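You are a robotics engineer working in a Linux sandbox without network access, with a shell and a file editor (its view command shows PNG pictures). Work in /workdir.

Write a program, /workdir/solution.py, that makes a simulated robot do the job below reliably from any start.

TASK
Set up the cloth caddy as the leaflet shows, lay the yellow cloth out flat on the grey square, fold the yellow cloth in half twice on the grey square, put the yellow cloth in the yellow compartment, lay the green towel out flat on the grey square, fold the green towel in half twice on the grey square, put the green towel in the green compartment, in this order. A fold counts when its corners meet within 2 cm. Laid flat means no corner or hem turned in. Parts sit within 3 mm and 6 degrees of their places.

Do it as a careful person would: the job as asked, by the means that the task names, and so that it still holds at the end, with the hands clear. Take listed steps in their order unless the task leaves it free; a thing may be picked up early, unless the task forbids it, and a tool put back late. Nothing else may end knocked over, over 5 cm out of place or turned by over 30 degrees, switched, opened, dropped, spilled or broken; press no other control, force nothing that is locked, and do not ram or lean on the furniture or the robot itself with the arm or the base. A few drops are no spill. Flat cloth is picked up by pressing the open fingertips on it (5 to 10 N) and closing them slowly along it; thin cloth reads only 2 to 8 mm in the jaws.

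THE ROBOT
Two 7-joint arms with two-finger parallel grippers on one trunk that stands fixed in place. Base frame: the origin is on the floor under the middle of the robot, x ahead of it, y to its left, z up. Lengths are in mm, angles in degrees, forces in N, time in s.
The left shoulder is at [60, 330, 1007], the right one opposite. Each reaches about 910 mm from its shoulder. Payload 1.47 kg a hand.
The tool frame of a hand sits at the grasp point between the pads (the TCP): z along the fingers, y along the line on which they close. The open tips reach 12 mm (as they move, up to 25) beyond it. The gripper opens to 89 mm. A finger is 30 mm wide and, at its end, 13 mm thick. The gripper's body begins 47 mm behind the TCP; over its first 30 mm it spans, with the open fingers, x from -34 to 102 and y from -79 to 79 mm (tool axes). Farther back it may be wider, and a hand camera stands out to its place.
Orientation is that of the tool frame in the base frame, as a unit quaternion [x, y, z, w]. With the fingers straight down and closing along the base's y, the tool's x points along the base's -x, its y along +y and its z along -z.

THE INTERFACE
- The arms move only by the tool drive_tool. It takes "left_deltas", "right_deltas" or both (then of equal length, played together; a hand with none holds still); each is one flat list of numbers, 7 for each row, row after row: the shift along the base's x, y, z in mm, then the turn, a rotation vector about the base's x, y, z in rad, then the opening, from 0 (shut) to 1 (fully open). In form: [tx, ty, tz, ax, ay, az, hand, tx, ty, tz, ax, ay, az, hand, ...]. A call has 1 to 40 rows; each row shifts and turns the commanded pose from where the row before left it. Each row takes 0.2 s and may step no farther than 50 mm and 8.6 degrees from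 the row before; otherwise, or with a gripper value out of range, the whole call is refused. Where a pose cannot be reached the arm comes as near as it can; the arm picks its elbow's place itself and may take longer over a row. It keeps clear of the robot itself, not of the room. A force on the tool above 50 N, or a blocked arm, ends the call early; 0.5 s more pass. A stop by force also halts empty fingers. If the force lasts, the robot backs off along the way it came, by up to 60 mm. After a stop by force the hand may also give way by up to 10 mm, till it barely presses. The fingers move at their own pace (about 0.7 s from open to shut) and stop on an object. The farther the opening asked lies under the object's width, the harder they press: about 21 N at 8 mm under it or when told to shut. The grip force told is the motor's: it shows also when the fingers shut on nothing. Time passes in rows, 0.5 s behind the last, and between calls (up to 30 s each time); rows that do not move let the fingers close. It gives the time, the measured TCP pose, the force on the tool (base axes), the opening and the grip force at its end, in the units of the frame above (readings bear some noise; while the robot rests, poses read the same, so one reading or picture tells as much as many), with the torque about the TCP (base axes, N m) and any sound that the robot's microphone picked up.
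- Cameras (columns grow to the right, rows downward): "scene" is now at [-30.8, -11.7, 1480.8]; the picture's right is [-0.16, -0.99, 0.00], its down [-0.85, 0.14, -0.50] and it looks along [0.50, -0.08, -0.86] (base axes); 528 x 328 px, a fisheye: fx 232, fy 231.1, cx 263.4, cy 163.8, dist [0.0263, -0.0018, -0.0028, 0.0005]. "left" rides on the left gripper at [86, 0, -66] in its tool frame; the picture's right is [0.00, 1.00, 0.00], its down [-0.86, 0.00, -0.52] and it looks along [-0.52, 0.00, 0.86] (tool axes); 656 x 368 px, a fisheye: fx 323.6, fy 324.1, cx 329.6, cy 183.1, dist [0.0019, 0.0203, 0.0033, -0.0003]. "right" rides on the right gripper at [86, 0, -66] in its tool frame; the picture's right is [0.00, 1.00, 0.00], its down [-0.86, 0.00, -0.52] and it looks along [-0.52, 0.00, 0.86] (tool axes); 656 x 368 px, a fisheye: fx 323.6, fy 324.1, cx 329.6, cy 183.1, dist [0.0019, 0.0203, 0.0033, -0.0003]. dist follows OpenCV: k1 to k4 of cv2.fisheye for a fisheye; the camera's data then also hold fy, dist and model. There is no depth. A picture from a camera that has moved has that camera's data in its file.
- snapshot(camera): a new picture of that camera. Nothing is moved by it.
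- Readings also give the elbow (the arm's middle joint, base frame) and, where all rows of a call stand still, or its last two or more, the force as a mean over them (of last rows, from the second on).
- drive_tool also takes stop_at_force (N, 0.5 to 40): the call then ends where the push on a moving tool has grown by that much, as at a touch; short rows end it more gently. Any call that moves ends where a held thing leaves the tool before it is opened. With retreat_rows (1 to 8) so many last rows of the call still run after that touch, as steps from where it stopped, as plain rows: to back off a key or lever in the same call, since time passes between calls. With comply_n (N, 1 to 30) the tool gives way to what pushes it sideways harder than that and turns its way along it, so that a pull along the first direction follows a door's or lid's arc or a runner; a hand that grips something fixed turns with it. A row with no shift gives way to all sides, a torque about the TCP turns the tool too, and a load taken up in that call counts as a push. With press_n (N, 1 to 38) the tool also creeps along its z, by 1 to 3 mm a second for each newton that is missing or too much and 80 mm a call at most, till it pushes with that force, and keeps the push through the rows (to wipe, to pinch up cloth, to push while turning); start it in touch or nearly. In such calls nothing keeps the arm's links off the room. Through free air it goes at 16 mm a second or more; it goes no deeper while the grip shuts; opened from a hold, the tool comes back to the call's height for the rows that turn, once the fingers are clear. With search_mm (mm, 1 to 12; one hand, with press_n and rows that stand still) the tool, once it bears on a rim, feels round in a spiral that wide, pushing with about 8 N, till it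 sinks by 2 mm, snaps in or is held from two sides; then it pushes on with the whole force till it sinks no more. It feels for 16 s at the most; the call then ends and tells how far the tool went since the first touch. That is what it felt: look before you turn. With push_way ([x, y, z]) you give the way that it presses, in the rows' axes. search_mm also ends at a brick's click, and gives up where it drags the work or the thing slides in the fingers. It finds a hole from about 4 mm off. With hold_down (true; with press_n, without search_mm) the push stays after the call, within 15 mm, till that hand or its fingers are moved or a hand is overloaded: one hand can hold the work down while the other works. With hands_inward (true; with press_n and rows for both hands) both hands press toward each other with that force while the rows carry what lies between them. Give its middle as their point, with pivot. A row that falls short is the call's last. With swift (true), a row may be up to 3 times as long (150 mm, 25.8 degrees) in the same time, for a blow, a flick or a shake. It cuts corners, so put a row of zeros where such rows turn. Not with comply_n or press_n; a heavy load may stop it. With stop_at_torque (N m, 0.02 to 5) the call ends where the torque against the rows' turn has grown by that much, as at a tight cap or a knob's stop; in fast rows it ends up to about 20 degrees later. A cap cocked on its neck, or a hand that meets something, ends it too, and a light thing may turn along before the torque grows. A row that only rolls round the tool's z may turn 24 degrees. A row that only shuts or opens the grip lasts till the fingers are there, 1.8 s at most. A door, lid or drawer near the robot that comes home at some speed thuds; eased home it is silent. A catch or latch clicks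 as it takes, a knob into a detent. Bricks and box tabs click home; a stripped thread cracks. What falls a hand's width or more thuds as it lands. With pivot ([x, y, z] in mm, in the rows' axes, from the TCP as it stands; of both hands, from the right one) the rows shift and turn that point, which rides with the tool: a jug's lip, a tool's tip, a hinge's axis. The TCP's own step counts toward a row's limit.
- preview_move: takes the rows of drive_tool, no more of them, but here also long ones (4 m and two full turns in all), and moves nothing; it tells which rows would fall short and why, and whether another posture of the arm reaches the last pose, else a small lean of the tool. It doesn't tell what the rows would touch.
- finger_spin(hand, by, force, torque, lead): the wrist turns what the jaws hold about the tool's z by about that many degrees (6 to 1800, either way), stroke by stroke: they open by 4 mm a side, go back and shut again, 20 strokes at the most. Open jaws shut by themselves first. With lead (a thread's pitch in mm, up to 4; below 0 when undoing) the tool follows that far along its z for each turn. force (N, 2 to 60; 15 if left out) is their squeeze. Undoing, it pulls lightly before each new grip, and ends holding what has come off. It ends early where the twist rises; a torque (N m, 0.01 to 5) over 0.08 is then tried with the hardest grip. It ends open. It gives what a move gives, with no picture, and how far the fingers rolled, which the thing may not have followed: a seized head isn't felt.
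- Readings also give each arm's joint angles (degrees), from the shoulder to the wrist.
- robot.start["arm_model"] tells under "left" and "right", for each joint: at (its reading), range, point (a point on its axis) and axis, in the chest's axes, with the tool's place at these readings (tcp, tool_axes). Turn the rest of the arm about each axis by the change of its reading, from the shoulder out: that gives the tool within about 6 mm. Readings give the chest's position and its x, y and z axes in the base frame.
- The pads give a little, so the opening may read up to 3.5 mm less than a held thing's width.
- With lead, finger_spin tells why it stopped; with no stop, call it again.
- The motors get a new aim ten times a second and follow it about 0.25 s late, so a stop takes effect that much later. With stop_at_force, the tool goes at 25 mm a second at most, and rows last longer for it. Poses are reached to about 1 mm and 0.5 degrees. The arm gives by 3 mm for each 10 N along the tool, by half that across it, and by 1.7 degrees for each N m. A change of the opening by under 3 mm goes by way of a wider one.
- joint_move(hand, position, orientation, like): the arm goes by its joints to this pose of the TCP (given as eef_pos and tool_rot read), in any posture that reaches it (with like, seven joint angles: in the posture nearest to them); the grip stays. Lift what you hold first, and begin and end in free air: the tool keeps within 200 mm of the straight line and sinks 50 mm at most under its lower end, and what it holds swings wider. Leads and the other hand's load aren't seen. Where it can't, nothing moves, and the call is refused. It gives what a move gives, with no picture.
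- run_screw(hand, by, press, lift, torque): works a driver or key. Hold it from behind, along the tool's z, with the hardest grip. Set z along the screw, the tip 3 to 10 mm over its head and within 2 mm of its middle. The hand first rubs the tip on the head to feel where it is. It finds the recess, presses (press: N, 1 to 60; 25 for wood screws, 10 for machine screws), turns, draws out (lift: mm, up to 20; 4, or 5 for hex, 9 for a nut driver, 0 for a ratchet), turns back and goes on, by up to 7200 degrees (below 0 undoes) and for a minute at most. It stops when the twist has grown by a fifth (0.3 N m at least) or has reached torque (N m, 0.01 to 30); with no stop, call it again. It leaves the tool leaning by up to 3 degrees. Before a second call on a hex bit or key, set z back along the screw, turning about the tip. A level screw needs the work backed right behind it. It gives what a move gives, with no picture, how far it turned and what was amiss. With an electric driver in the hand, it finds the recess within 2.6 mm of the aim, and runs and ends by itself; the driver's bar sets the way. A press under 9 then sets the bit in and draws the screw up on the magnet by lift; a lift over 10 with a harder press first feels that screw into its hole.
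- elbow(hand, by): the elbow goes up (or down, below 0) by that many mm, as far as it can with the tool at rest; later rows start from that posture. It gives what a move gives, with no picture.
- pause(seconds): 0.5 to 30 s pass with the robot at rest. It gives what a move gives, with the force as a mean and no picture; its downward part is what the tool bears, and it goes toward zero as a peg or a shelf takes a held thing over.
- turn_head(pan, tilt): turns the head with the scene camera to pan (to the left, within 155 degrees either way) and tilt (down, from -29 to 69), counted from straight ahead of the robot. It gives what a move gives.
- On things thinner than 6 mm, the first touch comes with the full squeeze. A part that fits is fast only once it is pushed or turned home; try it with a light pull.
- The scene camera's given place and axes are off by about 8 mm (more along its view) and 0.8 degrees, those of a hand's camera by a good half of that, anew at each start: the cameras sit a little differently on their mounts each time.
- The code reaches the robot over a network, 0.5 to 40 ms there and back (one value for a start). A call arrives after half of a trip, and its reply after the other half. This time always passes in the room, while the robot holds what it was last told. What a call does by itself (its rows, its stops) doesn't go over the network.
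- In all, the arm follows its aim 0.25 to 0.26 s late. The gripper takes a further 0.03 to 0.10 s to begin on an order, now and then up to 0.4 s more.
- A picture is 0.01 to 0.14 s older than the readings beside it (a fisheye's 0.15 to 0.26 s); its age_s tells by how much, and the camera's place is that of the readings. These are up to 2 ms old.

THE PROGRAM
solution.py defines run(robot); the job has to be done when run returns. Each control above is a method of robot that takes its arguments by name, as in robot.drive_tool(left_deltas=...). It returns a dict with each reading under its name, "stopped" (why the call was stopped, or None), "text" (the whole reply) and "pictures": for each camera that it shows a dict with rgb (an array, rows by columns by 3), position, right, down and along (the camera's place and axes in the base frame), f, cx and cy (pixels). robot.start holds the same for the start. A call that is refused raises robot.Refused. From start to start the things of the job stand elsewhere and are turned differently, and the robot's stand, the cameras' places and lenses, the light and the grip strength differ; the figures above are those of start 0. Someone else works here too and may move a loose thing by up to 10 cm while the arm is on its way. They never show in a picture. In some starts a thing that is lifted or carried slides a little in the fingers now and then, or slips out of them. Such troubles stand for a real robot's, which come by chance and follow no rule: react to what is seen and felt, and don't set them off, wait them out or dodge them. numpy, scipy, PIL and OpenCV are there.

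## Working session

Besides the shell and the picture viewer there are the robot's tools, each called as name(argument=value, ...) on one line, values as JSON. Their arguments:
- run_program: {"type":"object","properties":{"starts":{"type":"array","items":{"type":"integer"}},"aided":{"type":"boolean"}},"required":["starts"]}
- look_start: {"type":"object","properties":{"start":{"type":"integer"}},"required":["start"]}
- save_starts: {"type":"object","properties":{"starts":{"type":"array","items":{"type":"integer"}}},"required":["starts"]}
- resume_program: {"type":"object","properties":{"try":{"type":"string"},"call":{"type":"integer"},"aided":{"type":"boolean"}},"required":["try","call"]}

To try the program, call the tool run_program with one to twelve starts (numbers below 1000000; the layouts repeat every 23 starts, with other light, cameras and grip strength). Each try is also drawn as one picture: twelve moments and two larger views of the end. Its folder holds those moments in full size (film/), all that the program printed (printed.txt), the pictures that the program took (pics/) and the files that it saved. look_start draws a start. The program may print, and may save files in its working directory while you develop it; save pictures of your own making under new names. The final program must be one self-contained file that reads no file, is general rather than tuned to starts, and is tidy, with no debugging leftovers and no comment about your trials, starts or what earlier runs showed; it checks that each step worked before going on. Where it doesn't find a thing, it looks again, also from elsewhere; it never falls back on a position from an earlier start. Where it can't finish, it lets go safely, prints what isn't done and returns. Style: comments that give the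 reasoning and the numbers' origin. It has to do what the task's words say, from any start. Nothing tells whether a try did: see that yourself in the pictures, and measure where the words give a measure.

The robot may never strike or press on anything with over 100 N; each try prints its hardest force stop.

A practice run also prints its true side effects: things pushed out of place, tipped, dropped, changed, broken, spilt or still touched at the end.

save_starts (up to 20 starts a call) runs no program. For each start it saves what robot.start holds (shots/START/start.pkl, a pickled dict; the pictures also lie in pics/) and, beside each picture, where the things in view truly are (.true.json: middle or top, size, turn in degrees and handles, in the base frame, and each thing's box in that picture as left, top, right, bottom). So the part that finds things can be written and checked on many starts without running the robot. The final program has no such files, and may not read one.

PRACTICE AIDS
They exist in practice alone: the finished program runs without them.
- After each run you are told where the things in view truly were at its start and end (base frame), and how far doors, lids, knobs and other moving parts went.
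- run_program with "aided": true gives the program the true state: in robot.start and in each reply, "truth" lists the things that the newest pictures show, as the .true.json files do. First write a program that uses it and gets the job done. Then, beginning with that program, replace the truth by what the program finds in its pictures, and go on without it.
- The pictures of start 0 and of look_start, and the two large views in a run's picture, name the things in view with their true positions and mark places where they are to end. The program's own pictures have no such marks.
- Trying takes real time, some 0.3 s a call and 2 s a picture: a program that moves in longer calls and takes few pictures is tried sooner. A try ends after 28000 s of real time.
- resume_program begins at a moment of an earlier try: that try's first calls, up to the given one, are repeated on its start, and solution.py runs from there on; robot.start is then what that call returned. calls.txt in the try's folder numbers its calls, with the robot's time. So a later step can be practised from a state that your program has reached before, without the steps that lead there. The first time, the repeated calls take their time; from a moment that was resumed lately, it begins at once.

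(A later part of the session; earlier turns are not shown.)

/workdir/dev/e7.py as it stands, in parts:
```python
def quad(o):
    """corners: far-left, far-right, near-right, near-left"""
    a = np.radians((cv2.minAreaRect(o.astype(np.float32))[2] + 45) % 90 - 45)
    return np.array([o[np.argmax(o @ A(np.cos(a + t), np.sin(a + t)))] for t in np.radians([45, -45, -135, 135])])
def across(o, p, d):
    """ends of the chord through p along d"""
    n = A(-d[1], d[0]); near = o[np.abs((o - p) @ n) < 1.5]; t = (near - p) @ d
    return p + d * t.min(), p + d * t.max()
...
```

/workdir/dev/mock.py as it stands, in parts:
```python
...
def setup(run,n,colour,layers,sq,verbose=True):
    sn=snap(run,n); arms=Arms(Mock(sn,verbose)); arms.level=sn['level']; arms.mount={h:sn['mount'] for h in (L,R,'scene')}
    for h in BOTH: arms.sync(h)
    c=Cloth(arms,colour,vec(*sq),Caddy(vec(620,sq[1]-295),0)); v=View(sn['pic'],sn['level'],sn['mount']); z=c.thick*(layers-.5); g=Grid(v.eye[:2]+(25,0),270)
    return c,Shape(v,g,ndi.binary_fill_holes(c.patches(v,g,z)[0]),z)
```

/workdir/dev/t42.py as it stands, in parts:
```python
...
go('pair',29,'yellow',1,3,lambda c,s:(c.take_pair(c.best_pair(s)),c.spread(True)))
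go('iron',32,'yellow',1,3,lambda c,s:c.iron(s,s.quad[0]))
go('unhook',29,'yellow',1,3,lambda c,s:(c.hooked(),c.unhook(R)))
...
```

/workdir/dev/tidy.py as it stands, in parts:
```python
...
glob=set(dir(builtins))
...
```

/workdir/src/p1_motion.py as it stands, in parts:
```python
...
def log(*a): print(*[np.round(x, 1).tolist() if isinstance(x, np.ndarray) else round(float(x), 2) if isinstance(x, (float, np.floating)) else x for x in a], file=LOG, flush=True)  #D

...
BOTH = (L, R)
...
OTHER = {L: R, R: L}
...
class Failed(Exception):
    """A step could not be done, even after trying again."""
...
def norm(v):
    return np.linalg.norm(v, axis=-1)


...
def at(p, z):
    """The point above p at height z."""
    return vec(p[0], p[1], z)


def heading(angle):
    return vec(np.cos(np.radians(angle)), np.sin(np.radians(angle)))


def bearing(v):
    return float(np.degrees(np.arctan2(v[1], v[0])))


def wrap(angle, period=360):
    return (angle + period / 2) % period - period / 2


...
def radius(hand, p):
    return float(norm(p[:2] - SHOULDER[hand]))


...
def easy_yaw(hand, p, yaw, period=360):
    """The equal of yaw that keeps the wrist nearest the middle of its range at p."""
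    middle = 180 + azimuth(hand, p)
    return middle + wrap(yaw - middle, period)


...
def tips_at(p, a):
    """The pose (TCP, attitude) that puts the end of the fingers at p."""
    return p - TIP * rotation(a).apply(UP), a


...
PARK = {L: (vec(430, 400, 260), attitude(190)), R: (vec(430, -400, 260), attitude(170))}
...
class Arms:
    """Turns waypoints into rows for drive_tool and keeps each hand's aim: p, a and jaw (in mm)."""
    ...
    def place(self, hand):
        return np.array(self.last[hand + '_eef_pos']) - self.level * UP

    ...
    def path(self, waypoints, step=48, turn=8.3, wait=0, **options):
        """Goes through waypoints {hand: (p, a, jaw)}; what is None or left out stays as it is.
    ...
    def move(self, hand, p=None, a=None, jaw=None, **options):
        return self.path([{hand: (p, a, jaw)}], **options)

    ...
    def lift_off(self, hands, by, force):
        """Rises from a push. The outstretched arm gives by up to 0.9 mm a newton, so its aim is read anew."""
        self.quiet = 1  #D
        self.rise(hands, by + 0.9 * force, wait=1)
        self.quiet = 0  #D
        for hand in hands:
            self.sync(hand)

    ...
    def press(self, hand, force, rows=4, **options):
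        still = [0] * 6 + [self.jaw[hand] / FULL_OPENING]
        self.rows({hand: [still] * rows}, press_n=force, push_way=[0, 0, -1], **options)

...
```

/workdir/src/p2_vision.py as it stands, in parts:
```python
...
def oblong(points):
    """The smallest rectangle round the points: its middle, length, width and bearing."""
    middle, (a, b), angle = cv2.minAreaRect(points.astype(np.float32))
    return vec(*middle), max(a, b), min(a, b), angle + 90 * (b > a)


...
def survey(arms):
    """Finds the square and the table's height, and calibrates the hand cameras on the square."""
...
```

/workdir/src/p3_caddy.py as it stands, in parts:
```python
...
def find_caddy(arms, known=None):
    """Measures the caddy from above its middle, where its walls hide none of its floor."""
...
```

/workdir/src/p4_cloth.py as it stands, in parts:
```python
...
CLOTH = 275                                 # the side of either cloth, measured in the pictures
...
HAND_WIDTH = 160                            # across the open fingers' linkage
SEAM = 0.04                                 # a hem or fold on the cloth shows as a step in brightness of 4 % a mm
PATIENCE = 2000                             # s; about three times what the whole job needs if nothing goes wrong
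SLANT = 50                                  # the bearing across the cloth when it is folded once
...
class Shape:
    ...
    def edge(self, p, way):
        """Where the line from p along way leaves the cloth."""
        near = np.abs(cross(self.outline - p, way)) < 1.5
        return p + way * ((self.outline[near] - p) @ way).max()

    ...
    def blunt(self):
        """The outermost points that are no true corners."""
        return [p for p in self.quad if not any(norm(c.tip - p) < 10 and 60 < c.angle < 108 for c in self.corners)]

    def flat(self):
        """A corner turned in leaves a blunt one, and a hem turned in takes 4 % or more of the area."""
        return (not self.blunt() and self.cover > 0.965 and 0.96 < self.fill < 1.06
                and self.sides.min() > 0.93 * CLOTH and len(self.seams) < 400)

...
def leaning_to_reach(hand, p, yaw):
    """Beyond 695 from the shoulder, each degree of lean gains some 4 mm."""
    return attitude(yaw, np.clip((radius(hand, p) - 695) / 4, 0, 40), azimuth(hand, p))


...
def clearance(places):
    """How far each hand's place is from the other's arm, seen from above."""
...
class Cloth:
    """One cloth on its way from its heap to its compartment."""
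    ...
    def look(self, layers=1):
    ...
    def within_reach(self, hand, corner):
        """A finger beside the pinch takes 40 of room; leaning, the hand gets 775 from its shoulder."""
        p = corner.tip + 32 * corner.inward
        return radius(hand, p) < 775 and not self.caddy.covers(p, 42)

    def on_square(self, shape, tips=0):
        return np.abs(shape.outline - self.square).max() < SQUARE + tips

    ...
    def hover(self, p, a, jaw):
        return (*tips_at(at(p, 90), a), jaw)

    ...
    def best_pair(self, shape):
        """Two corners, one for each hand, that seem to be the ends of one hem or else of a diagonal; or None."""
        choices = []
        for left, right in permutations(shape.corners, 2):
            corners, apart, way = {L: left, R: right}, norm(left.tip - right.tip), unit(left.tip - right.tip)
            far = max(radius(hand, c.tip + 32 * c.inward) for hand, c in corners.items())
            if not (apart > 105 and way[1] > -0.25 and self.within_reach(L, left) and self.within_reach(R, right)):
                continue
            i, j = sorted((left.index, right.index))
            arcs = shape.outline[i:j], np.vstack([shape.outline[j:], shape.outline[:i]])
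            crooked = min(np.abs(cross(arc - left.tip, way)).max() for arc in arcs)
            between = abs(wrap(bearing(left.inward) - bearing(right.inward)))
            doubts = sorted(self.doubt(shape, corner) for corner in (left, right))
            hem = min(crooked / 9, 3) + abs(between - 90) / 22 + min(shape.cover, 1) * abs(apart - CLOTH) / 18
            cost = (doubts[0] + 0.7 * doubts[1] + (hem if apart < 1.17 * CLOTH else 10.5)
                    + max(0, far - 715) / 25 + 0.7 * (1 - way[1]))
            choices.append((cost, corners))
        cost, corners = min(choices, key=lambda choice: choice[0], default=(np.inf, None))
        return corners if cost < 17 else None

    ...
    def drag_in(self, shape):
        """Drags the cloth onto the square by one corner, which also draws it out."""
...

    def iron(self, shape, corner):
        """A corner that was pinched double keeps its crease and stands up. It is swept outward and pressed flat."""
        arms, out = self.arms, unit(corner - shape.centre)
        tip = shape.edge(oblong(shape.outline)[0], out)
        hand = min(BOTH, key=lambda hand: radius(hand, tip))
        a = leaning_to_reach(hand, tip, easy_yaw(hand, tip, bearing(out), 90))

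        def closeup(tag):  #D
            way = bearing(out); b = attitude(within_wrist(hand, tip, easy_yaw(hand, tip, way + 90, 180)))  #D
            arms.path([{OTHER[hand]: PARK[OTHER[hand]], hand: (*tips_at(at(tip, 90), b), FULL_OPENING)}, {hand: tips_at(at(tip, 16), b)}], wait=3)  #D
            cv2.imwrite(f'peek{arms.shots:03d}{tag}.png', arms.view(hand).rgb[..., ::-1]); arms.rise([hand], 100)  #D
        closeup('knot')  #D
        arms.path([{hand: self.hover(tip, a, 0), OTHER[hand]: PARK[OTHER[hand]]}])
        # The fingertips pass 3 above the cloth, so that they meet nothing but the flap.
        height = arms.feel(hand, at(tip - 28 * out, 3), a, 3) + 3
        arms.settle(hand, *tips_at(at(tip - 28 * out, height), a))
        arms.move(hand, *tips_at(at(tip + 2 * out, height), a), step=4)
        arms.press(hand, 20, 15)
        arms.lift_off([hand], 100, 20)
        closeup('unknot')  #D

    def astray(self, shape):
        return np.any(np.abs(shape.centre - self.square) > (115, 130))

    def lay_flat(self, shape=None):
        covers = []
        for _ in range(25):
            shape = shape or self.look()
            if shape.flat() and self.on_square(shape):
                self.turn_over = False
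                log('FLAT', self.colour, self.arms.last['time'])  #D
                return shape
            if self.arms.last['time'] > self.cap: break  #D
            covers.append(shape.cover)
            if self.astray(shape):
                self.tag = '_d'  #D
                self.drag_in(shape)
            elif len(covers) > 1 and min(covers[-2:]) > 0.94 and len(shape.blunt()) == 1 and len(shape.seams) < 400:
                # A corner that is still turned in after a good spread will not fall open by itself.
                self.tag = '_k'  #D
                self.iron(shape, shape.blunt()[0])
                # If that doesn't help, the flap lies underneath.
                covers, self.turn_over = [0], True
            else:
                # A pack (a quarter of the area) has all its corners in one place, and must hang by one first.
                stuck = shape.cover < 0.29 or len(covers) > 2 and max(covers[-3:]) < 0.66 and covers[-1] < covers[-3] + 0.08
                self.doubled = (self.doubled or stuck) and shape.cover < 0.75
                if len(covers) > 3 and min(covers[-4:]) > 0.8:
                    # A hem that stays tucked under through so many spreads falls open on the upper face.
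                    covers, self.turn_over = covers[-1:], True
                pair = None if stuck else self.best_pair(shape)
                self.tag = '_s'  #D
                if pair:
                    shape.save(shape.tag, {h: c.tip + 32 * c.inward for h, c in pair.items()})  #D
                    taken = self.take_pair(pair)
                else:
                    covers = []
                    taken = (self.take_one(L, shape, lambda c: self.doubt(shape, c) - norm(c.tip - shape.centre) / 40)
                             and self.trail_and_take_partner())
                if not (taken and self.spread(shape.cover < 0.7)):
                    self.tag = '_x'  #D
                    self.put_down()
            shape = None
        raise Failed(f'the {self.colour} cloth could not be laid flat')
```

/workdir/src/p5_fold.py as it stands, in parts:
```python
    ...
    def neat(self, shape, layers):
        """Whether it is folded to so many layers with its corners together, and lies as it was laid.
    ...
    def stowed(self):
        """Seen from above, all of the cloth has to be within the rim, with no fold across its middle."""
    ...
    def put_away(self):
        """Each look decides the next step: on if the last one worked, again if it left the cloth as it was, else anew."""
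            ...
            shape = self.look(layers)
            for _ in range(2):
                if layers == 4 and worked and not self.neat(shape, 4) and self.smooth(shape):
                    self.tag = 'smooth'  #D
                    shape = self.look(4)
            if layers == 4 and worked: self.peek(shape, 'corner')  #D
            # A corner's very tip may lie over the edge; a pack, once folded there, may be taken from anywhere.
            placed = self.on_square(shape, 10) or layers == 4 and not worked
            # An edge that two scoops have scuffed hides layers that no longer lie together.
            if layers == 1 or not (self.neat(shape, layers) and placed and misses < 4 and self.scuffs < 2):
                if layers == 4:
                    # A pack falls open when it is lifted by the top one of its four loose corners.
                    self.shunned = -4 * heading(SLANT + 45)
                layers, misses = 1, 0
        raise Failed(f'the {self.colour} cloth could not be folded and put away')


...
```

View /workdir/dev/m.png

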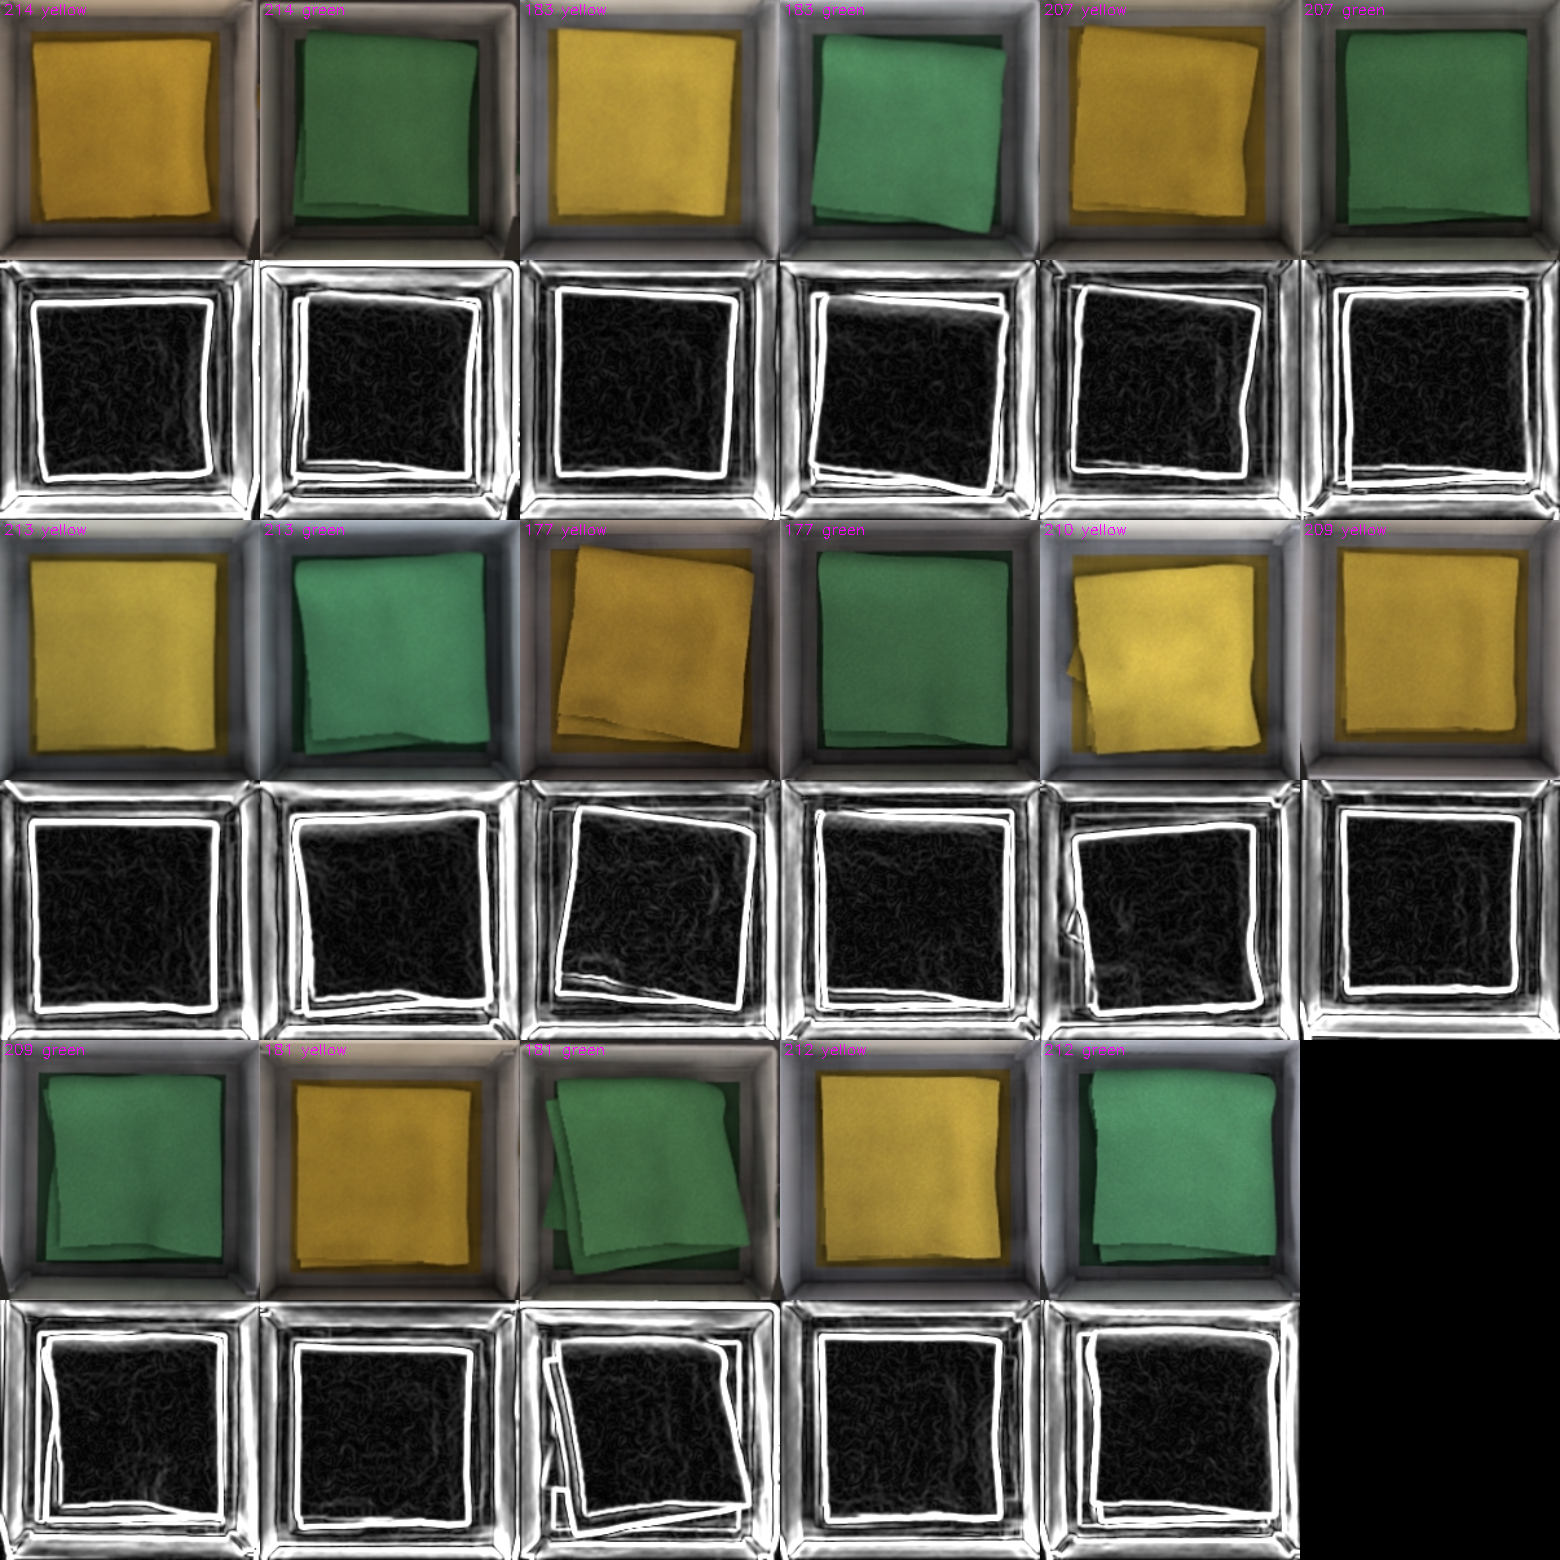

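```bash
cd /workdir/dev; cat > s2.py <<'EOF'
import glob,re,cv2,numpy as np,os
ims=[]
for d in sorted(glob.glob('/workdir/runs/03[2-7]_start*')):
    if not os.path.exists(d+'/log.txt'): continue
    st=sorted(glob.glob(d+'/peek*stowed.png')); k=0; miss=0; col=None
    for l in open(d+'/log.txt'):
        if l.startswith('STEP'):
            w=l.split()
            if w[2]!='4': miss=0
            elif w[3]=='False': miss+=1
            elif miss and k<=len(st):
                im=cv2.imread(st[k-1])[34:334,180:480].copy(); cv2.putText(im,f'{os.path.basename(d)} m{miss}',(3,14),0,0.5,(255,0,255),1); ims.append(im); miss=0
        if l.startswith('  stowed'): k+=1
w=5; print(len(ims)); ims+=[ims[0]*0]*(-len(ims)%w)
cv2.imwrite('m.png',np.vstack([np.hstack(ims[i:i+w]) for i in range(0,len(ims),w)]))
EOF
python3 s2.py
cd /workdir; cp src/p4_cloth.py dev/p4_v38.py; cp src/p5_fold.py dev/p5_v38.py
python3 - <<'EOF'
p='/workdir/src/p4_cloth.py'; s=open(p).read()
i=s.index("    def iron(self, shape, corner):"); j=s.index("    def astray(self, shape):")
s=s[:i]+'''    def iron(self, shape, corner, force):
        """A corner that was pinched double keeps its crease. It is stroked outward while the other hand holds the cloth."""
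        arms, middle = self.arms, oblong(shape.outline)[0]
        way = bearing(corner - middle) - wrap(bearing(corner - middle) - shape.turn - 45, 90)
        out, hand = heading(way), L if wrap(way) > 0 else R
        crease = shape.edge(middle, out)
        # The flap reaches as far in from its crease as it should reach out. The shut fingertips are 26 across.
        flap = np.clip(CLOTH / np.sqrt(2) - norm(crease - middle), 12, 45)
        last, other = crease + (flap - 6) * out, OTHER[hand]
        places = {hand: crease - (flap + 12) * out, other: middle - 50 * out}
        if clearance(places) < HAND_WIDTH or radius(hand, last) > 790 or self.caddy.covers(last, 30):
            return
        # The cameras stand out sideways, not toward the other hand.
        a = {h: leaning_to_reach(h, p, easy_yaw(h, p, way + 90, 180)) for h, p in {**places, hand: last}.items()}

        def touching(z):
            return {h: tips_at(at(places[h], z + 15 * np.sin(np.radians(norm(a[h][1:])))), a[h]) for h in BOTH}

        arms.path([{h: self.hover(places[h], a[h], 0) for h in BOTH}], wait=1)
        if arms.path([touching(3 * self.thick + 6)]):
            for h, push in ((other, 20), (hand, force)):
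                arms.move(h, *touching(-5)[h], step=3, stop_at_force=2)
                arms.press(h, push, hold_down=h == other)
            arms.move(hand, arms.p[hand] + at(last - places[hand], 0), step=3, press_n=force, push_way=[0, 0, -1])
            arms.press(hand, 15, 10)
            log('  ironed', hand, flap, force, arms.last[other + '_ft_force'], arms.last[hand + '_ft_force'], arms.place(hand), last)  #D
        arms.lift_off(BOTH, 100, 20)
        arms.path([PARK])

'''+s[j:]
i=s.index("    def lay_flat(self, shape=None):"); j=s.index("            else:\n                # A pack (a quarter")
s=s[:i]+'''    def lay_flat(self, shape=None):
        covers, strokes, ironed = [], 0, False
        while True:     # till it is flat, or till look finds that the time is up
            shape = shape or self.look()
            if shape.flat() and self.on_square(shape):
                self.turn_over = False
                log('FLAT', self.colour, self.arms.last['time'])  #D
                return shape
            covers.append(shape.cover)
            # A corner that is still turned in after a second good spread will not fall open by itself.
            creased = (shape.cover > 0.92 and len(shape.seams) < 900 and 1 <= len(shape.blunt()) <= 2
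                       and (strokes > 0 or max(covers[:-1], default=0) > 0.92))
            # If ironing hasn't helped, the flap lies underneath.
            self.turn_over = self.turn_over or creased and ironed
            ironed = creased and not ironed
            if self.astray(shape):
                self.tag = '_d'  #D
                self.drag_in(shape)
            elif ironed:
                self.tag = '_k'  #D
                # Lightly at first, so that the flap slides on the cloth; harder once both faces have had their turn.
                for corner in shape.blunt():
                    self.iron(shape, corner, 3 if strokes % 4 < 2 else 7)
                covers, strokes = [], strokes + 1
'''+s[j:]
s=s.replace('''            shape = None
        raise Failed(f'the {self.colour} cloth could not be laid flat')
''','''            shape = None
''')
s=s.replace('''            if not (apart > 105 and way[1] > -0.25 and self.within_reach(L, left) and self.within_reach(R, right)):
''','''            # Swinging one corner round the other would spoil a cloth that is nearly flat.
            abreast = way[1] > (0.55 if shape.cover > 0.85 else -0.25)
            if not (apart > 105 and abreast and self.within_reach(L, left) and self.within_reach(R, right)):
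''')
s=s.replace("PATIENCE = 2000                             # s; about three times what the whole job needs if nothing goes wrong","PATIENCE = 1800                             # s; about three times what the whole job needs if nothing goes wrong")
open(p,'w').write(s)
EOF
python3 dev/tidy.py; cd dev; sed -i "s/c.iron(s,s.quad\[0\])/c.iron(s,s.quad[0],3)/" t42.py; python3 t42.py
cat > t43.py <<'EOF'
from mock import *
for k in range(4):
    c,s=setup('035_start148',32,'yellow',1,(605,-55),True); print('corner',s.quad[k].round()); c.iron(s,s.quad[k],3)
EOF
python3 t43.py
```

```text
5
attributes never read []
unused globals []
unused methods []
unknown attributes {'min'}
2003 lines; longest [(125, 1265), (124, 1706), (124, 1653), (124, 1646), (124, 1601), (123, 1363), (123, 852), (123, 519)]
[(402, '    plan = np.log(view.plan(view.whiteness(), grid, 0) + 10)'), (1148, '    light = np.log(cv2.GaussianBlur(view.plan(view.rgb[..., 1], grid, z).astype(np.float32), (0, 0), 1.2) + 8)')]
neat2 (True, True)
neat2g (True, True)
pack (True, False, True)
smooth (np.False_, True)
flat (True, array([[ 742.,   85.],
       [ 746., -187.],
       [ 479., -195.],
       [ 472.,   74.]]), True)
drag (np.False_, np.True_, None, array([584.90425955, -60.10613616]))
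drag over [560. -25.]
pair (True, False)
iron None
unhook ('left', None)
look (None, np.float64(0.43493553719008266))
safe (None, None)
fetch (None, None)
corner [742.  85.]
left 11 [722.  70. 114.] tips [725.  69.  90.] [137.   7.  -3.] 0 {} wrist 672
right 11 [575. -90. 114.] tips [575. -90.  90.] [137.  -0.   0.] 0 {} wrist 568
left 2 [722.  70.  39.] tips [725.  69.  15.] [137.   7.  -3.] 0 {} wrist 672
right 2 [575. -90.  37.] tips [575. -90.  13.] [137.  -0.   0.] 0 {} wrist 568
right 6 [575. -90.  24.] tips [575. -90.  -0.] [137.  -0.   0.] 0 {'stop_at_force': 2} wrist 568
right 4 [575. -90.  24.] tips [575. -90.  -0.] [137.  -0.   0.] 0 {'press_n': 20, 'push_way': [0, 0, -1], 'hold_down': True} wrist 568
left 6 [722.  70.  24.] tips [725.  69.  -0.] [137.   7.  -3.] 0 {'stop_at_force': 2} wrist 672
left 4 [722.  70.  24.] tips [725.  69.  -0.] [137.   7.  -3.] 0 {'press_n': 3, 'push_way': [0, 0, -1], 'hold_down': False} wrist 672
left 10 [742.  91.  24.] tips [745.  90.  -0.] [137.   7.  -3.] 0 {'press_n': 3, 'push_way': [0, 0, -1]} wrist 684
left 10 [742.  91.  24.] tips [745.  90.  -0.] [137.   7.  -3.] 0 {'press_n': 15, 'push_way': [0, 0, -1]} wrist 684
left 4 [742.  91. 142.] tips [745.  90. 118.] [137.   7.  -3.] 0 {} wrist 684
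right 4 [575. -90. 142.] tips [575. -90. 118.] [137.  -0.   0.] 0 {} wrist 568
left 10 [430. 400. 260.] tips [430. 400. 236.] [190.   0.   0.] 0 {} wrist 377
right 10 [ 430. -400.  260.] tips [ 430. -400.  236.] [170.  -0.   0.] 0 {} wrist 377
corner [ 746. -187.]
left 11 [573. -20. 114.] tips [573. -20.  90.] [227.  -0.   0.] 0 {} wrist 621
right 11 [ 728. -167.  114.] tips [ 729. -167.   90.] [227.   3.   1.] 0 {} wrist 674
left 2 [573. -20.  37.] tips [573. -20.  13.] [227.  -0.   0.] 0 {} wrist 621
right 2 [ 728. -167.   38.] tips [ 729. -167.   14.] [227.   3.   1.] 0 {} wrist 674
left 6 [573. -20.  24.] tips [573. -20.  -0.] [227.  -0.   0.] 0 {'stop_at_force': 2} wrist 621
left 4 [573. -20.  24.] tips [573. -20.  -0.] [227.  -0.   0.] 0 {'press_n': 20, 'push_way': [0, 0, -1], 'hold_down': True} wrist 621
right 6 [ 728. -167.   24.] tips [ 729. -167.   -0.] [227.   3.   1.] 0 {'stop_at_force': 2} wrist 674
right 4 [ 728. -167.   24.] tips [ 729. -167.   -0.] [227.   3.   1.] 0 {'press_n': 3, 'push_way': [0, 0, -1], 'hold_down': False} wrist 674
right 10 [ 750. -188.   24.] tips [ 751. -187.   -0.] [227.   3.   1.] 0 {'press_n': 3, 'push_way': [0, 0, -1]} wrist 691
right 10 [ 750. -188.   24.] tips [ 751. -187.   -0.] [227.   3.   1.] 0 {'press_n': 15, 'push_way': [0, 0, -1]} wrist 691
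left 4 [573. -20. 142.] tips [573. -20. 118.] [227.  -0.   0.] 0 {} wrist 621
right 4 [ 750. -188.  142.] tips [ 751. -187.  118.] [227.   3.   1.] 0 {} wrist 691
left 10 [430. 400. 260.] tips [430. 400. 236.] [190.   0.   0.] 0 {} wrist 377
right 10 [ 430. -400.  260.] tips [ 430. -400.  236.] [170.  -0.   0.] 0 {} wrist 377
corner [ 479. -195.]
left 12 [644. -18. 114.] tips [644. -18.  90.] [137.   0.   0.] 0 {} wrist 679
right 12 [ 495. -176.  114.] tips [ 495. -176.   90.] [137.  -0.   0.] 0 {} wrist 461
left 2 [644. -18.  37.] tips [644. -18.  13.] [137.   0.   0.] 0 {} wrist 679
right 2 [ 495. -176.   37.] tips [ 495. -176.   13.] [137.  -0.   0.] 0 {} wrist 461
left 6 [644. -18.  24.] tips [644. -18.  -0.] [137.   0.   0.] 0 {'stop_at_force': 2} wrist 679
left 4 [644. -18.  24.] tips [644. -18.  -0.] [137.   0.   0.] 0 {'press_n': 20, 'push_way': [0, 0, -1], 'hold_down': True} wrist 679
right 6 [ 495. -176.   24.] tips [ 495. -176.   -0.] [137.  -0.   0.] 0 {'stop_at_force': 2} wrist 461
right 4 [ 495. -176.   24.] tips [ 495. -176.   -0.] [137.  -0.   0.] 0 {'press_n': 3, 'push_way': [0, 0, -1], 'hold_down': False} wrist 461
right 10 [ 474. -198.   24.] tips [ 474. -198.   -0.] [137.  -0.   0.] 0 {'press_n': 3, 'push_way': [0, 0, -1]} wrist 435
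right 10 [ 474. -198.   24.] tips [ 474. -198.   -0.] [137.  -0.   0.] 0 {'press_n': 15, 'push_way': [0, 0, -1]} wrist 435
left 4 [644. -18. 142.] tips [644. -18. 118.] [137.   0.   0.] 0 {} wrist 679
right 4 [ 474. -198.  142.] tips [ 474. -198.  118.] [137.  -0.   0.] 0 {} wrist 435
left 11 [430. 400. 260.] tips [430. 400. 236.] [190.   0.   0.] 0 {} wrist 377
right 11 [ 430. -400.  260.] tips [ 430. -400.  236.] [170.  -0.   0.] 0 {} wrist 377
corner [472.  74.]
left 9 [490.  59. 114.] tips [490.  59.  90.] [227.  -0.   0.] 0 {} wrist 508
right 9 [646. -88. 114.] tips [646. -88.  90.] [227.  -0.  -0.] 0 {} wrist 634
left 2 [490.  59.  37.] tips [490.  59.  13.] [227.  -0.   0.] 0 {} wrist 508
right 2 [646. -88.  37.] tips [646. -88.  13.] [227.  -0.  -0.] 0 {} wrist 634
right 6 [646. -88.  24.] tips [646. -88.  -0.] [227.  -0.  -0.] 0 {'stop_at_force': 2} wrist 634
right 4 [646. -88.  24.] tips [646. -88.  -0.] [227.  -0.  -0.] 0 {'press_n': 20, 'push_way': [0, 0, -1], 'hold_down': True} wrist 634
left 6 [490.  59.  24.] tips [490.  59.  -0.] [227.  -0.   0.] 0 {'stop_at_force': 2} wrist 508
left 4 [490.  59.  24.] tips [490.  59.  -0.] [227.  -0.   0.] 0 {'press_n': 3, 'push_way': [0, 0, -1], 'hold_down': False} wrist 508
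left 10 [468.  79.  24.] tips [468.  79.  -0.] [227.  -0.   0.] 0 {'press_n': 3, 'push_way': [0, 0, -1]} wrist 479
left 10 [468.  79.  24.] tips [468.  79.  -0.] [227.  -0.   0.] 0 {'press_n': 15, 'push_way': [0, 0, -1]} wrist 479
left 4 [468.  79. 142.] tips [468.  79. 118.] [227.  -0.   0.] 0 {} wrist 479
right 4 [646. -88. 142.] tips [646. -88. 118.] [227.  -0.  -0.] 0 {} wrist 634
left 9 [430. 400. 260.] tips [430. 400. 236.] [190.   0.   0.] 0 {} wrist 377
right 9 [ 430. -400.  260.] tips [ 430. -400.  236.] [170.  -0.   0.] 0 {} wrist 377
```

View /workdir/dev/m.png

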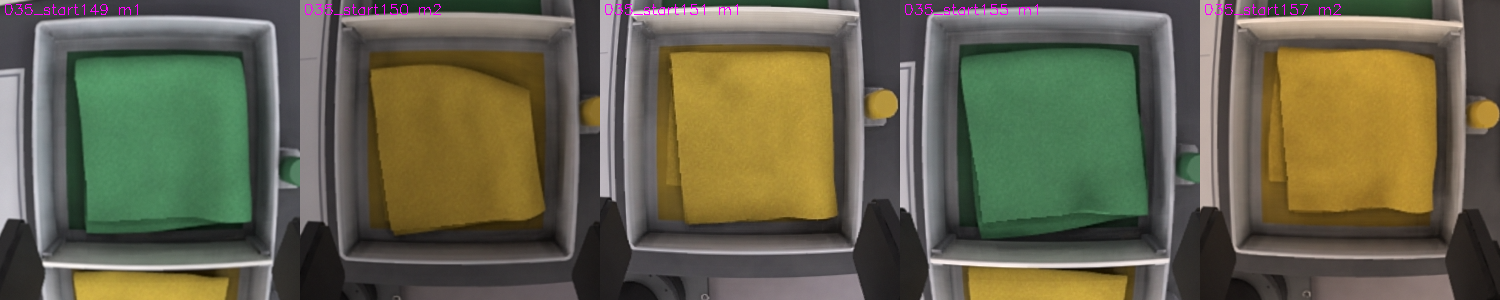

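```bash
cd /workdir; grep -h "  scoop 76\|  scoop 82" runs/03[4-7]_start*/log.txt | tr '\n' ';'; echo; head -5 runs/038_start183/calls.txt; cat dev/mk.sh
python3 - <<'EOF'
p='/workdir/src/p5_fold.py'; s=open(p).read()
old='''            # An edge that two scoops have scuffed hides layers that no longer lie together.
            if layers == 1 or not (self.neat(shape, layers) and placed and misses < 4 and self.scuffs < 2):
'''
new='''            # A scoop that misses pushes the lowest layer askew. The strip's will come to the top, but a pack's stays hidden.
            scuffed = self.scuffs > (layers == 2)
            if layers == 1 or scuffed or not (self.neat(shape, layers) and placed and misses < 4):
'''
assert old in s; open(p,'w').write(s.replace(old,new))
EOF
cat > src/x_iron.py <<'EOF'


def run(robot):
    global PATIENCE
    arms = Arms(robot); square = survey(arms); caddy = find_caddy(arms)
    cloth = Cloth(arms, 'yellow', square, caddy)
    PATIENCE = 210
    try:
        shape = cloth.lay_flat()
    except Failed:
        PATIENCE = 1e9; shape = cloth.look()
    PATIENCE = 1e9
    for k, force in ((0, 3), (2, 7)):
        cloth.iron(shape, shape.quad[k], force)
        shape = cloth.look(); log('after', force, shape.flat(), arms.last['time'])
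EOF
cd src; ../dev/mk.sh p1_motion.py p2_vision.py p3_caddy.py p4_cloth.py p5_fold.py x_iron.py; tail -5 ../solution.py
```

```text
  scoop 76 open 17.3 16.6;  scoop 76 open 18.4 17.1;  scoop 76 open 16.9 16.5;  scoop 76 open 20.1 19.3;
1 5.6 s drive_tool
2 5.6 s snapshot
3 9.1 s drive_tool
4 9.1 s snapshot
5 12.6 s drive_tool
#!/bin/bash
cat "$@" > /workdir/solution.py
python3 -m pyflakes /workdir/solution.py 2>/dev/null || python3 -c "import ast;ast.parse(open('/workdir/solution.py').read())"
        PATIENCE = 1e9; shape = cloth.look()
    PATIENCE = 1e9
    for k, force in ((0, 3), (2, 7)):
        cloth.iron(shape, shape.quad[k], force)
        shape = cloth.look(); log('after', force, shape.flat(), arms.last['time'])
```

resume_program(try="038_start183", call=1)

```text
start 183: the program ran to its end; ended at 292 s after 156 calls; force stops 0; side effects: none; picture: runs/039_start183/film.png
truly, at the start (base frame, mm): divider middle [721.0, -524.0, 770.0], turned 11.0 degrees; yellow marker peg middle [618.0, -579.0, 761.0], turned 19.0 degrees; green marker peg middle [568.0, -661.0, 761.0], turned -18.0 degrees; yellow cloth middle [544.0, 277.0, 760.0]; grey square top [605.0, -55.0, 740.0], turned -90.0 degrees; yellow compartment top [526.0, -350.0, 744.0], turned -90.0 degrees; green towel middle [794.0, 297.0, 759.0]; green compartment top [714.0, -350.0, 744.0], turned -90.0 degrees; marker holder middle [525.0, -530.0, 749.0], turned -90.0 degrees
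truly, at the end (base frame, mm): divider middle [721.0, -524.0, 770.0], turned 11.0 degrees; yellow marker peg middle [618.0, -579.0, 761.0], turned 19.0 degrees; green marker peg middle [568.0, -661.0, 761.0], turned -18.0 degrees; yellow cloth middle [601.0, -48.0, 742.0]; grey square top [605.0, -55.0, 740.0], turned -90.0 degrees; yellow compartment top [526.0, -350.0, 744.0], turned -90.0 degrees; green towel middle [794.0, 297.0, 759.0]; green compartment top [714.0, -350.0, 744.0], turned -90.0 degrees; cloth caddy middle [620.0, -363.0, 762.0], turned -90.0 degrees
```

```bash
cd /workdir; tail -22 runs/039_start183/log.txt; ls runs/039_start183/top*; python3 -c "
import cv2,glob,numpy as np
f=sorted(glob.glob('runs/039_start183/top*.png'))[-3:]
cv2.imwrite('dev/m.png',np.hstack([cv2.resize(cv2.imread(x),(500,500)) for x in f]))"; python3 dev/tidy.py
```

```text
  partner 019_p 1.79 246.62
  pinch right 46 z [27.1] [38.6] f [8.3] open [0.2] [0.2]
  pinch right 51 z [28.0] [39.1] f [7.3] open [8.1] [1.9]
  low 217.04
  way -1 stretched 206.1 3.6 2.0
  hooked 0.3 0.1
look 023_s t 164.8 cover 0.44 centre [532.6, -53.1] sides [228.4, 215.7, 296.4, 38.9] fill 1.09 seams 2138 oblong [253.6, 217.4, 132.8]
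  pinch left 46 z [27.8] [40.4] f [6.7] open [3.0] [3.0]
  pinch right 46 z [26.5] [36.9] f [6.8] open [3.8] [3.1]
  low 202.81
  way 1 stretched 227.22 3.0 2.5
look 026_s t 210.4 cover 0.72 centre [643.0, -61.6] sides [270.6, 258.7, 252.8, 147.4] fill 1.05 seams 1250 oblong [271.2, 260.3, 73.7]
  pinch left 46 z [26.4] [38.1] f [7.2] open [2.7] [2.7]
  pinch right 46 z [26.5] [39.0] f [7.0] open [4.9] [2.5]
  way -1 stretched 184.7 2.7 2.5
look 029_s t 247.2 cover 0.95 centre [591.4, -56.7] sides [266.9, 258.8, 257.4, 263.5] fill 1.05 seams 28 oblong [274.8, 273.3, 88.9]
  ironed left 12.0 3 [-1.3, -0.9, 18.9] [-4.0, 0.2, 15.2] [727.3, 70.7, 26.8] [727.3, 75.3]
look 030_s t 269.1 cover 0.94 centre [602.8, -46.3] sides [262.3, 268.0, 264.1, 260.2] fill 1.02 seams 0 oblong [277.3, 274.4, 88.4]
after 3 False 269.1
  ironed right 12.0 7 [-2.4, 1.5, 20.1] [1.1, 1.8, 15.9] [461.5, -177.7, 25.9] [457.8, -179.6]
look 031_s t 292.4 cover 0.9 centre [604.5, -46.8] sides [269.0, 257.4, 253.8, 265.5] fill 1.0 seams 4 oblong [279.2, 272.6, 87.9]
after 7 False 292.4
runs/039_start183/top015.png
runs/039_start183/top017_d.png
runs/039_start183/top019_p.png
runs/039_start183/top023_s.png
runs/039_start183/top026_s.png
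runs/039_start183/top029_s.png
runs/039_start183/top030_s.png
runs/039_start183/top031_s.png
attributes never read []
unused globals []
unused methods []
unknown attributes {'min'}
2004 lines; longest [(125, 1959), (125, 1265), (124, 1706), (124, 1653), (124, 1646), (124, 1601), (123, 1363), (123, 852)]
[(402, '    plan = np.log(view.plan(view.whiteness(), grid, 0) + 10)'), (1148, '    light = np.log(cv2.GaussianBlur(view.plan(view.rgb[..., 1], grid, z).astype(np.float32), (0, 0), 1.2) + 8)')]
```

View /workdir/dev/m.png

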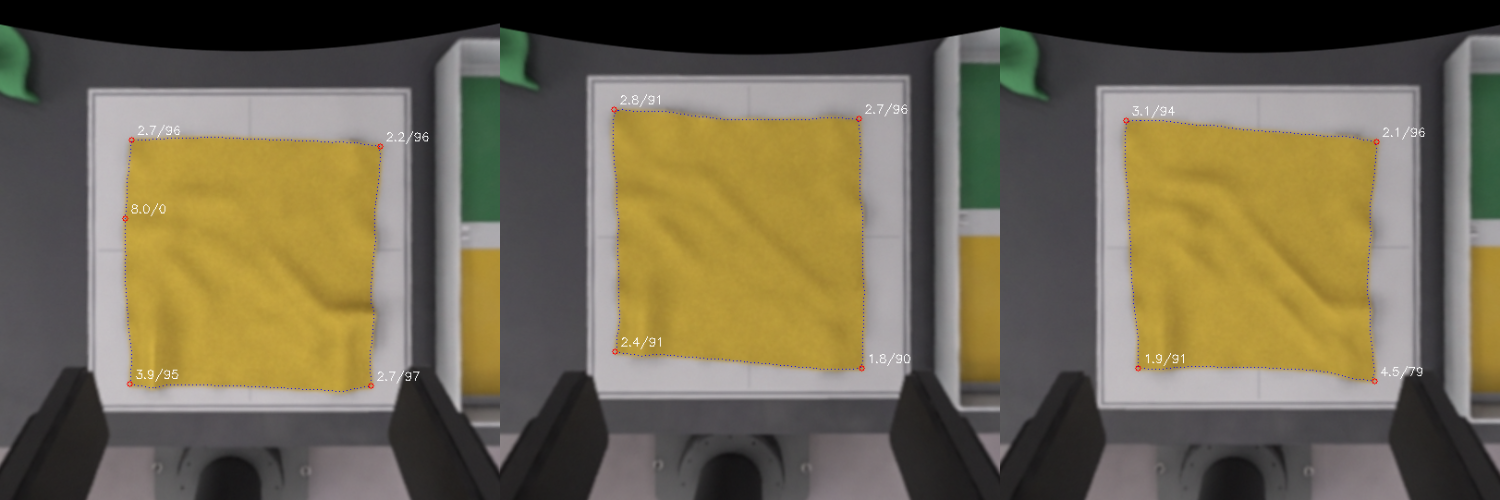

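```bash
cd /workdir; python3 - <<'EOF'
p='/workdir/src/p4_cloth.py'; s=open(p).read()
def rep(a,b):
    global s
    assert a in s,a
    s=s.replace(a,b)
rep("self.turn_over = self.turn_over or creased and ironed","self.turn_over = self.turn_over or ironed and bool(shape.blunt())")
rep("PATIENCE = 1800                             # s; about three times what the whole job needs if nothing goes wrong",
    "PATIENCE = 5000                             # s; about eight times what the whole job needs if nothing goes wrong")
rep('''"""A corner that was pinched double keeps its crease. It is stroked outward while the other hand holds the cloth."""''',
    '''"""A corner that stays turned in is stroked outward, while the other hand holds the cloth down."""''')
rep("# Lightly at first, so that the flap slides on the cloth; harder once both faces have had their turn.",
    "# Lightly at first, which wrinkles the cloth less; harder once both faces have had their turn.")
open(p,'w').write(s)
p='/workdir/src/p5_fold.py'; s=open(p).read()
rep("# A scoop that misses pushes the lowest layer askew. The strip's will come to the top, but a pack's stays hidden.",
    "# A missed scoop pushes the lowest layer askew. The strip's will come to the top, a pack's stays hidden.")
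open(p,'w').write(s)
EOF
python3 dev/tidy.py; cp solution.py dev/solution_v39.py; diff dev/solution_v38.py solution.py | grep '^[<>]' | grep '^>' | cut -c1-140 | tail -32
cd dev; cat > t44.py <<'EOF'
from mock import *
import copy, solution
c,s=setup('035_start148',32,'yellow',1,(605,-55),False)
def var(cover,drop):
    t=copy.copy(s); t.cover=cover
    t.corners=[k for k in s.corners if all(norm(k.tip-s.quad[i])>15 for i in drop)]; return t
seq=[var(.98,[1]),var(.98,[1]),var(.91,[1]),var(.97,[0,2]),var(.93,[]),var(.99,[])]; it=iter(seq); ev=[]
c.look=lambda layers=1:next(it)
real=c.iron
c.iron=lambda sh,k,f:(ev.append(f'iron{f}'),real(sh,k,f))
c.take_pair=lambda p:ev.append('pair %s'%[(p[h].tip).round().tolist() for h in BOTH]) or True
def sp(h): ev.append(f'spread turn={c.turn_over}'); c.turn_over=False; return True
c.spread=sp
print(c.lay_flat().cover,*ev,sep='\n')
# put_away: one missed scoop on the strip is tried again, one on the pack leads to refolding
c,s=setup('035_start148',32,'yellow',1,(605,-55),False); ev=[]; res=iter([1,0,1,0,1,1,1])
def step(n):
    def f(sh):
        r=bool(next(res)); ev.append((n,r)); c.scuffs+=not r; return r
    return f
c.lay_flat=lambda sh:s; c.fold_once,c.fold_again,c.stow=step('f1'),step('f2'),step('stow'); c.look=lambda l=1:s; c.neat=lambda *a:True; c.put_down=lambda:0
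c.put_away(); print(ev)
EOF
python3 t44.py; python3 t42.py | grep -ci "error\|Traceback"
cd /workdir; cat dev/solution_v39.py - > solution.py <<'EOF'


def run(robot):
    global PATIENCE
    PATIENCE = 400
    arms = Arms(robot); square = survey(arms); caddy = find_caddy(arms)
    try:
        Cloth(arms, 'yellow', square, caddy).put_away(); print('yellow stowed', arms.last['time'])
    except Failed as e:
        print('stopped', e, arms.last['time'])
EOF
```

```text
attributes never read []
unused globals []
unused methods []
unknown attributes {'min'}
2004 lines; longest [(125, 1265), (124, 1706), (124, 1646), (124, 1601), (123, 1363), (123, 852), (123, 519), (122, 1939)]
[(402, '    plan = np.log(view.plan(view.whiteness(), grid, 0) + 10)'), (1148, '    light = np.log(cv2.GaussianBlur(view.plan(view.rgb[..., 1], grid, z).astype(np.float32), (0, 0), 1.2) + 8)')]
>             return
>         # The cameras stand out sideways, not toward the other hand.
>         a = {h: leaning_to_reach(h, p, easy_yaw(h, p, way + 90, 180)) for h, p in {**places, hand: last}.items()}
> 
>         def touching(z):
>             return {h: tips_at(at(places[h], z + 15 * np.sin(np.radians(norm(a[h][1:])))), a[h]) for h in BOTH}
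> 
>         arms.path([{h: self.hover(places[h], a[h], 0) for h in BOTH}], wait=1)
>         if arms.path([touching(3 * self.thick + 6)]):
>             for h, push in ((other, 20), (hand, force)):
>                 arms.move(h, *touching(-5)[h], step=3, stop_at_force=2)
>                 arms.press(h, push, hold_down=h == other)
>             arms.move(hand, arms.p[hand] + at(last - places[hand], 0), step=3, press_n=force, push_way=[0, 0, -1])
>             arms.press(hand, 15, 10)
>         arms.lift_off(BOTH, 100, 20)
>         arms.path([PARK])
>         covers, strokes, ironed = [], 0, False
>         while True:     # till it is flat, or till look finds that the time is up
>             # A corner that is still turned in after a second good spread will not fall open by itself.
>             creased = (shape.cover > 0.92 and len(shape.seams) < 900 and 1 <= len(shape.blunt()) <= 2
>                        and (strokes > 0 or max(covers[:-1], default=0) > 0.92))
>             # If ironing hasn't helped, the flap lies underneath.
>             self.turn_over = self.turn_over or ironed and bool(shape.blunt())
>             ironed = creased and not ironed
>             elif ironed:
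>                 # Lightly at first, which wrinkles the cloth less; harder once both faces have had their turn.
>                 for corner in shape.blunt():
>                     self.iron(shape, corner, 3 if strokes % 4 < 2 else 7)
>                 covers, strokes = [], strokes + 1
>             # A missed scoop pushes the lowest layer askew. The strip's will come to the top, a pack's stays hidden.
>             scuffed = self.scuffs > (layers == 2)
>             if layers == 1 or scuffed or not (self.neat(shape, layers) and placed and misses < 4):
0.99
pair [[471.0, 76.0], [479.0, -195.0]]
spread turn=False
iron3
pair [[471.0, 76.0], [479.0, -195.0]]
spread turn=True
iron3
iron3
pair [[743.0, 86.0], [746.0, -188.0]]
spread turn=False
[('f1', True), ('f2', False), ('f2', True), ('stow', False), ('f1', True), ('f2', True), ('stow', True)]
0
```

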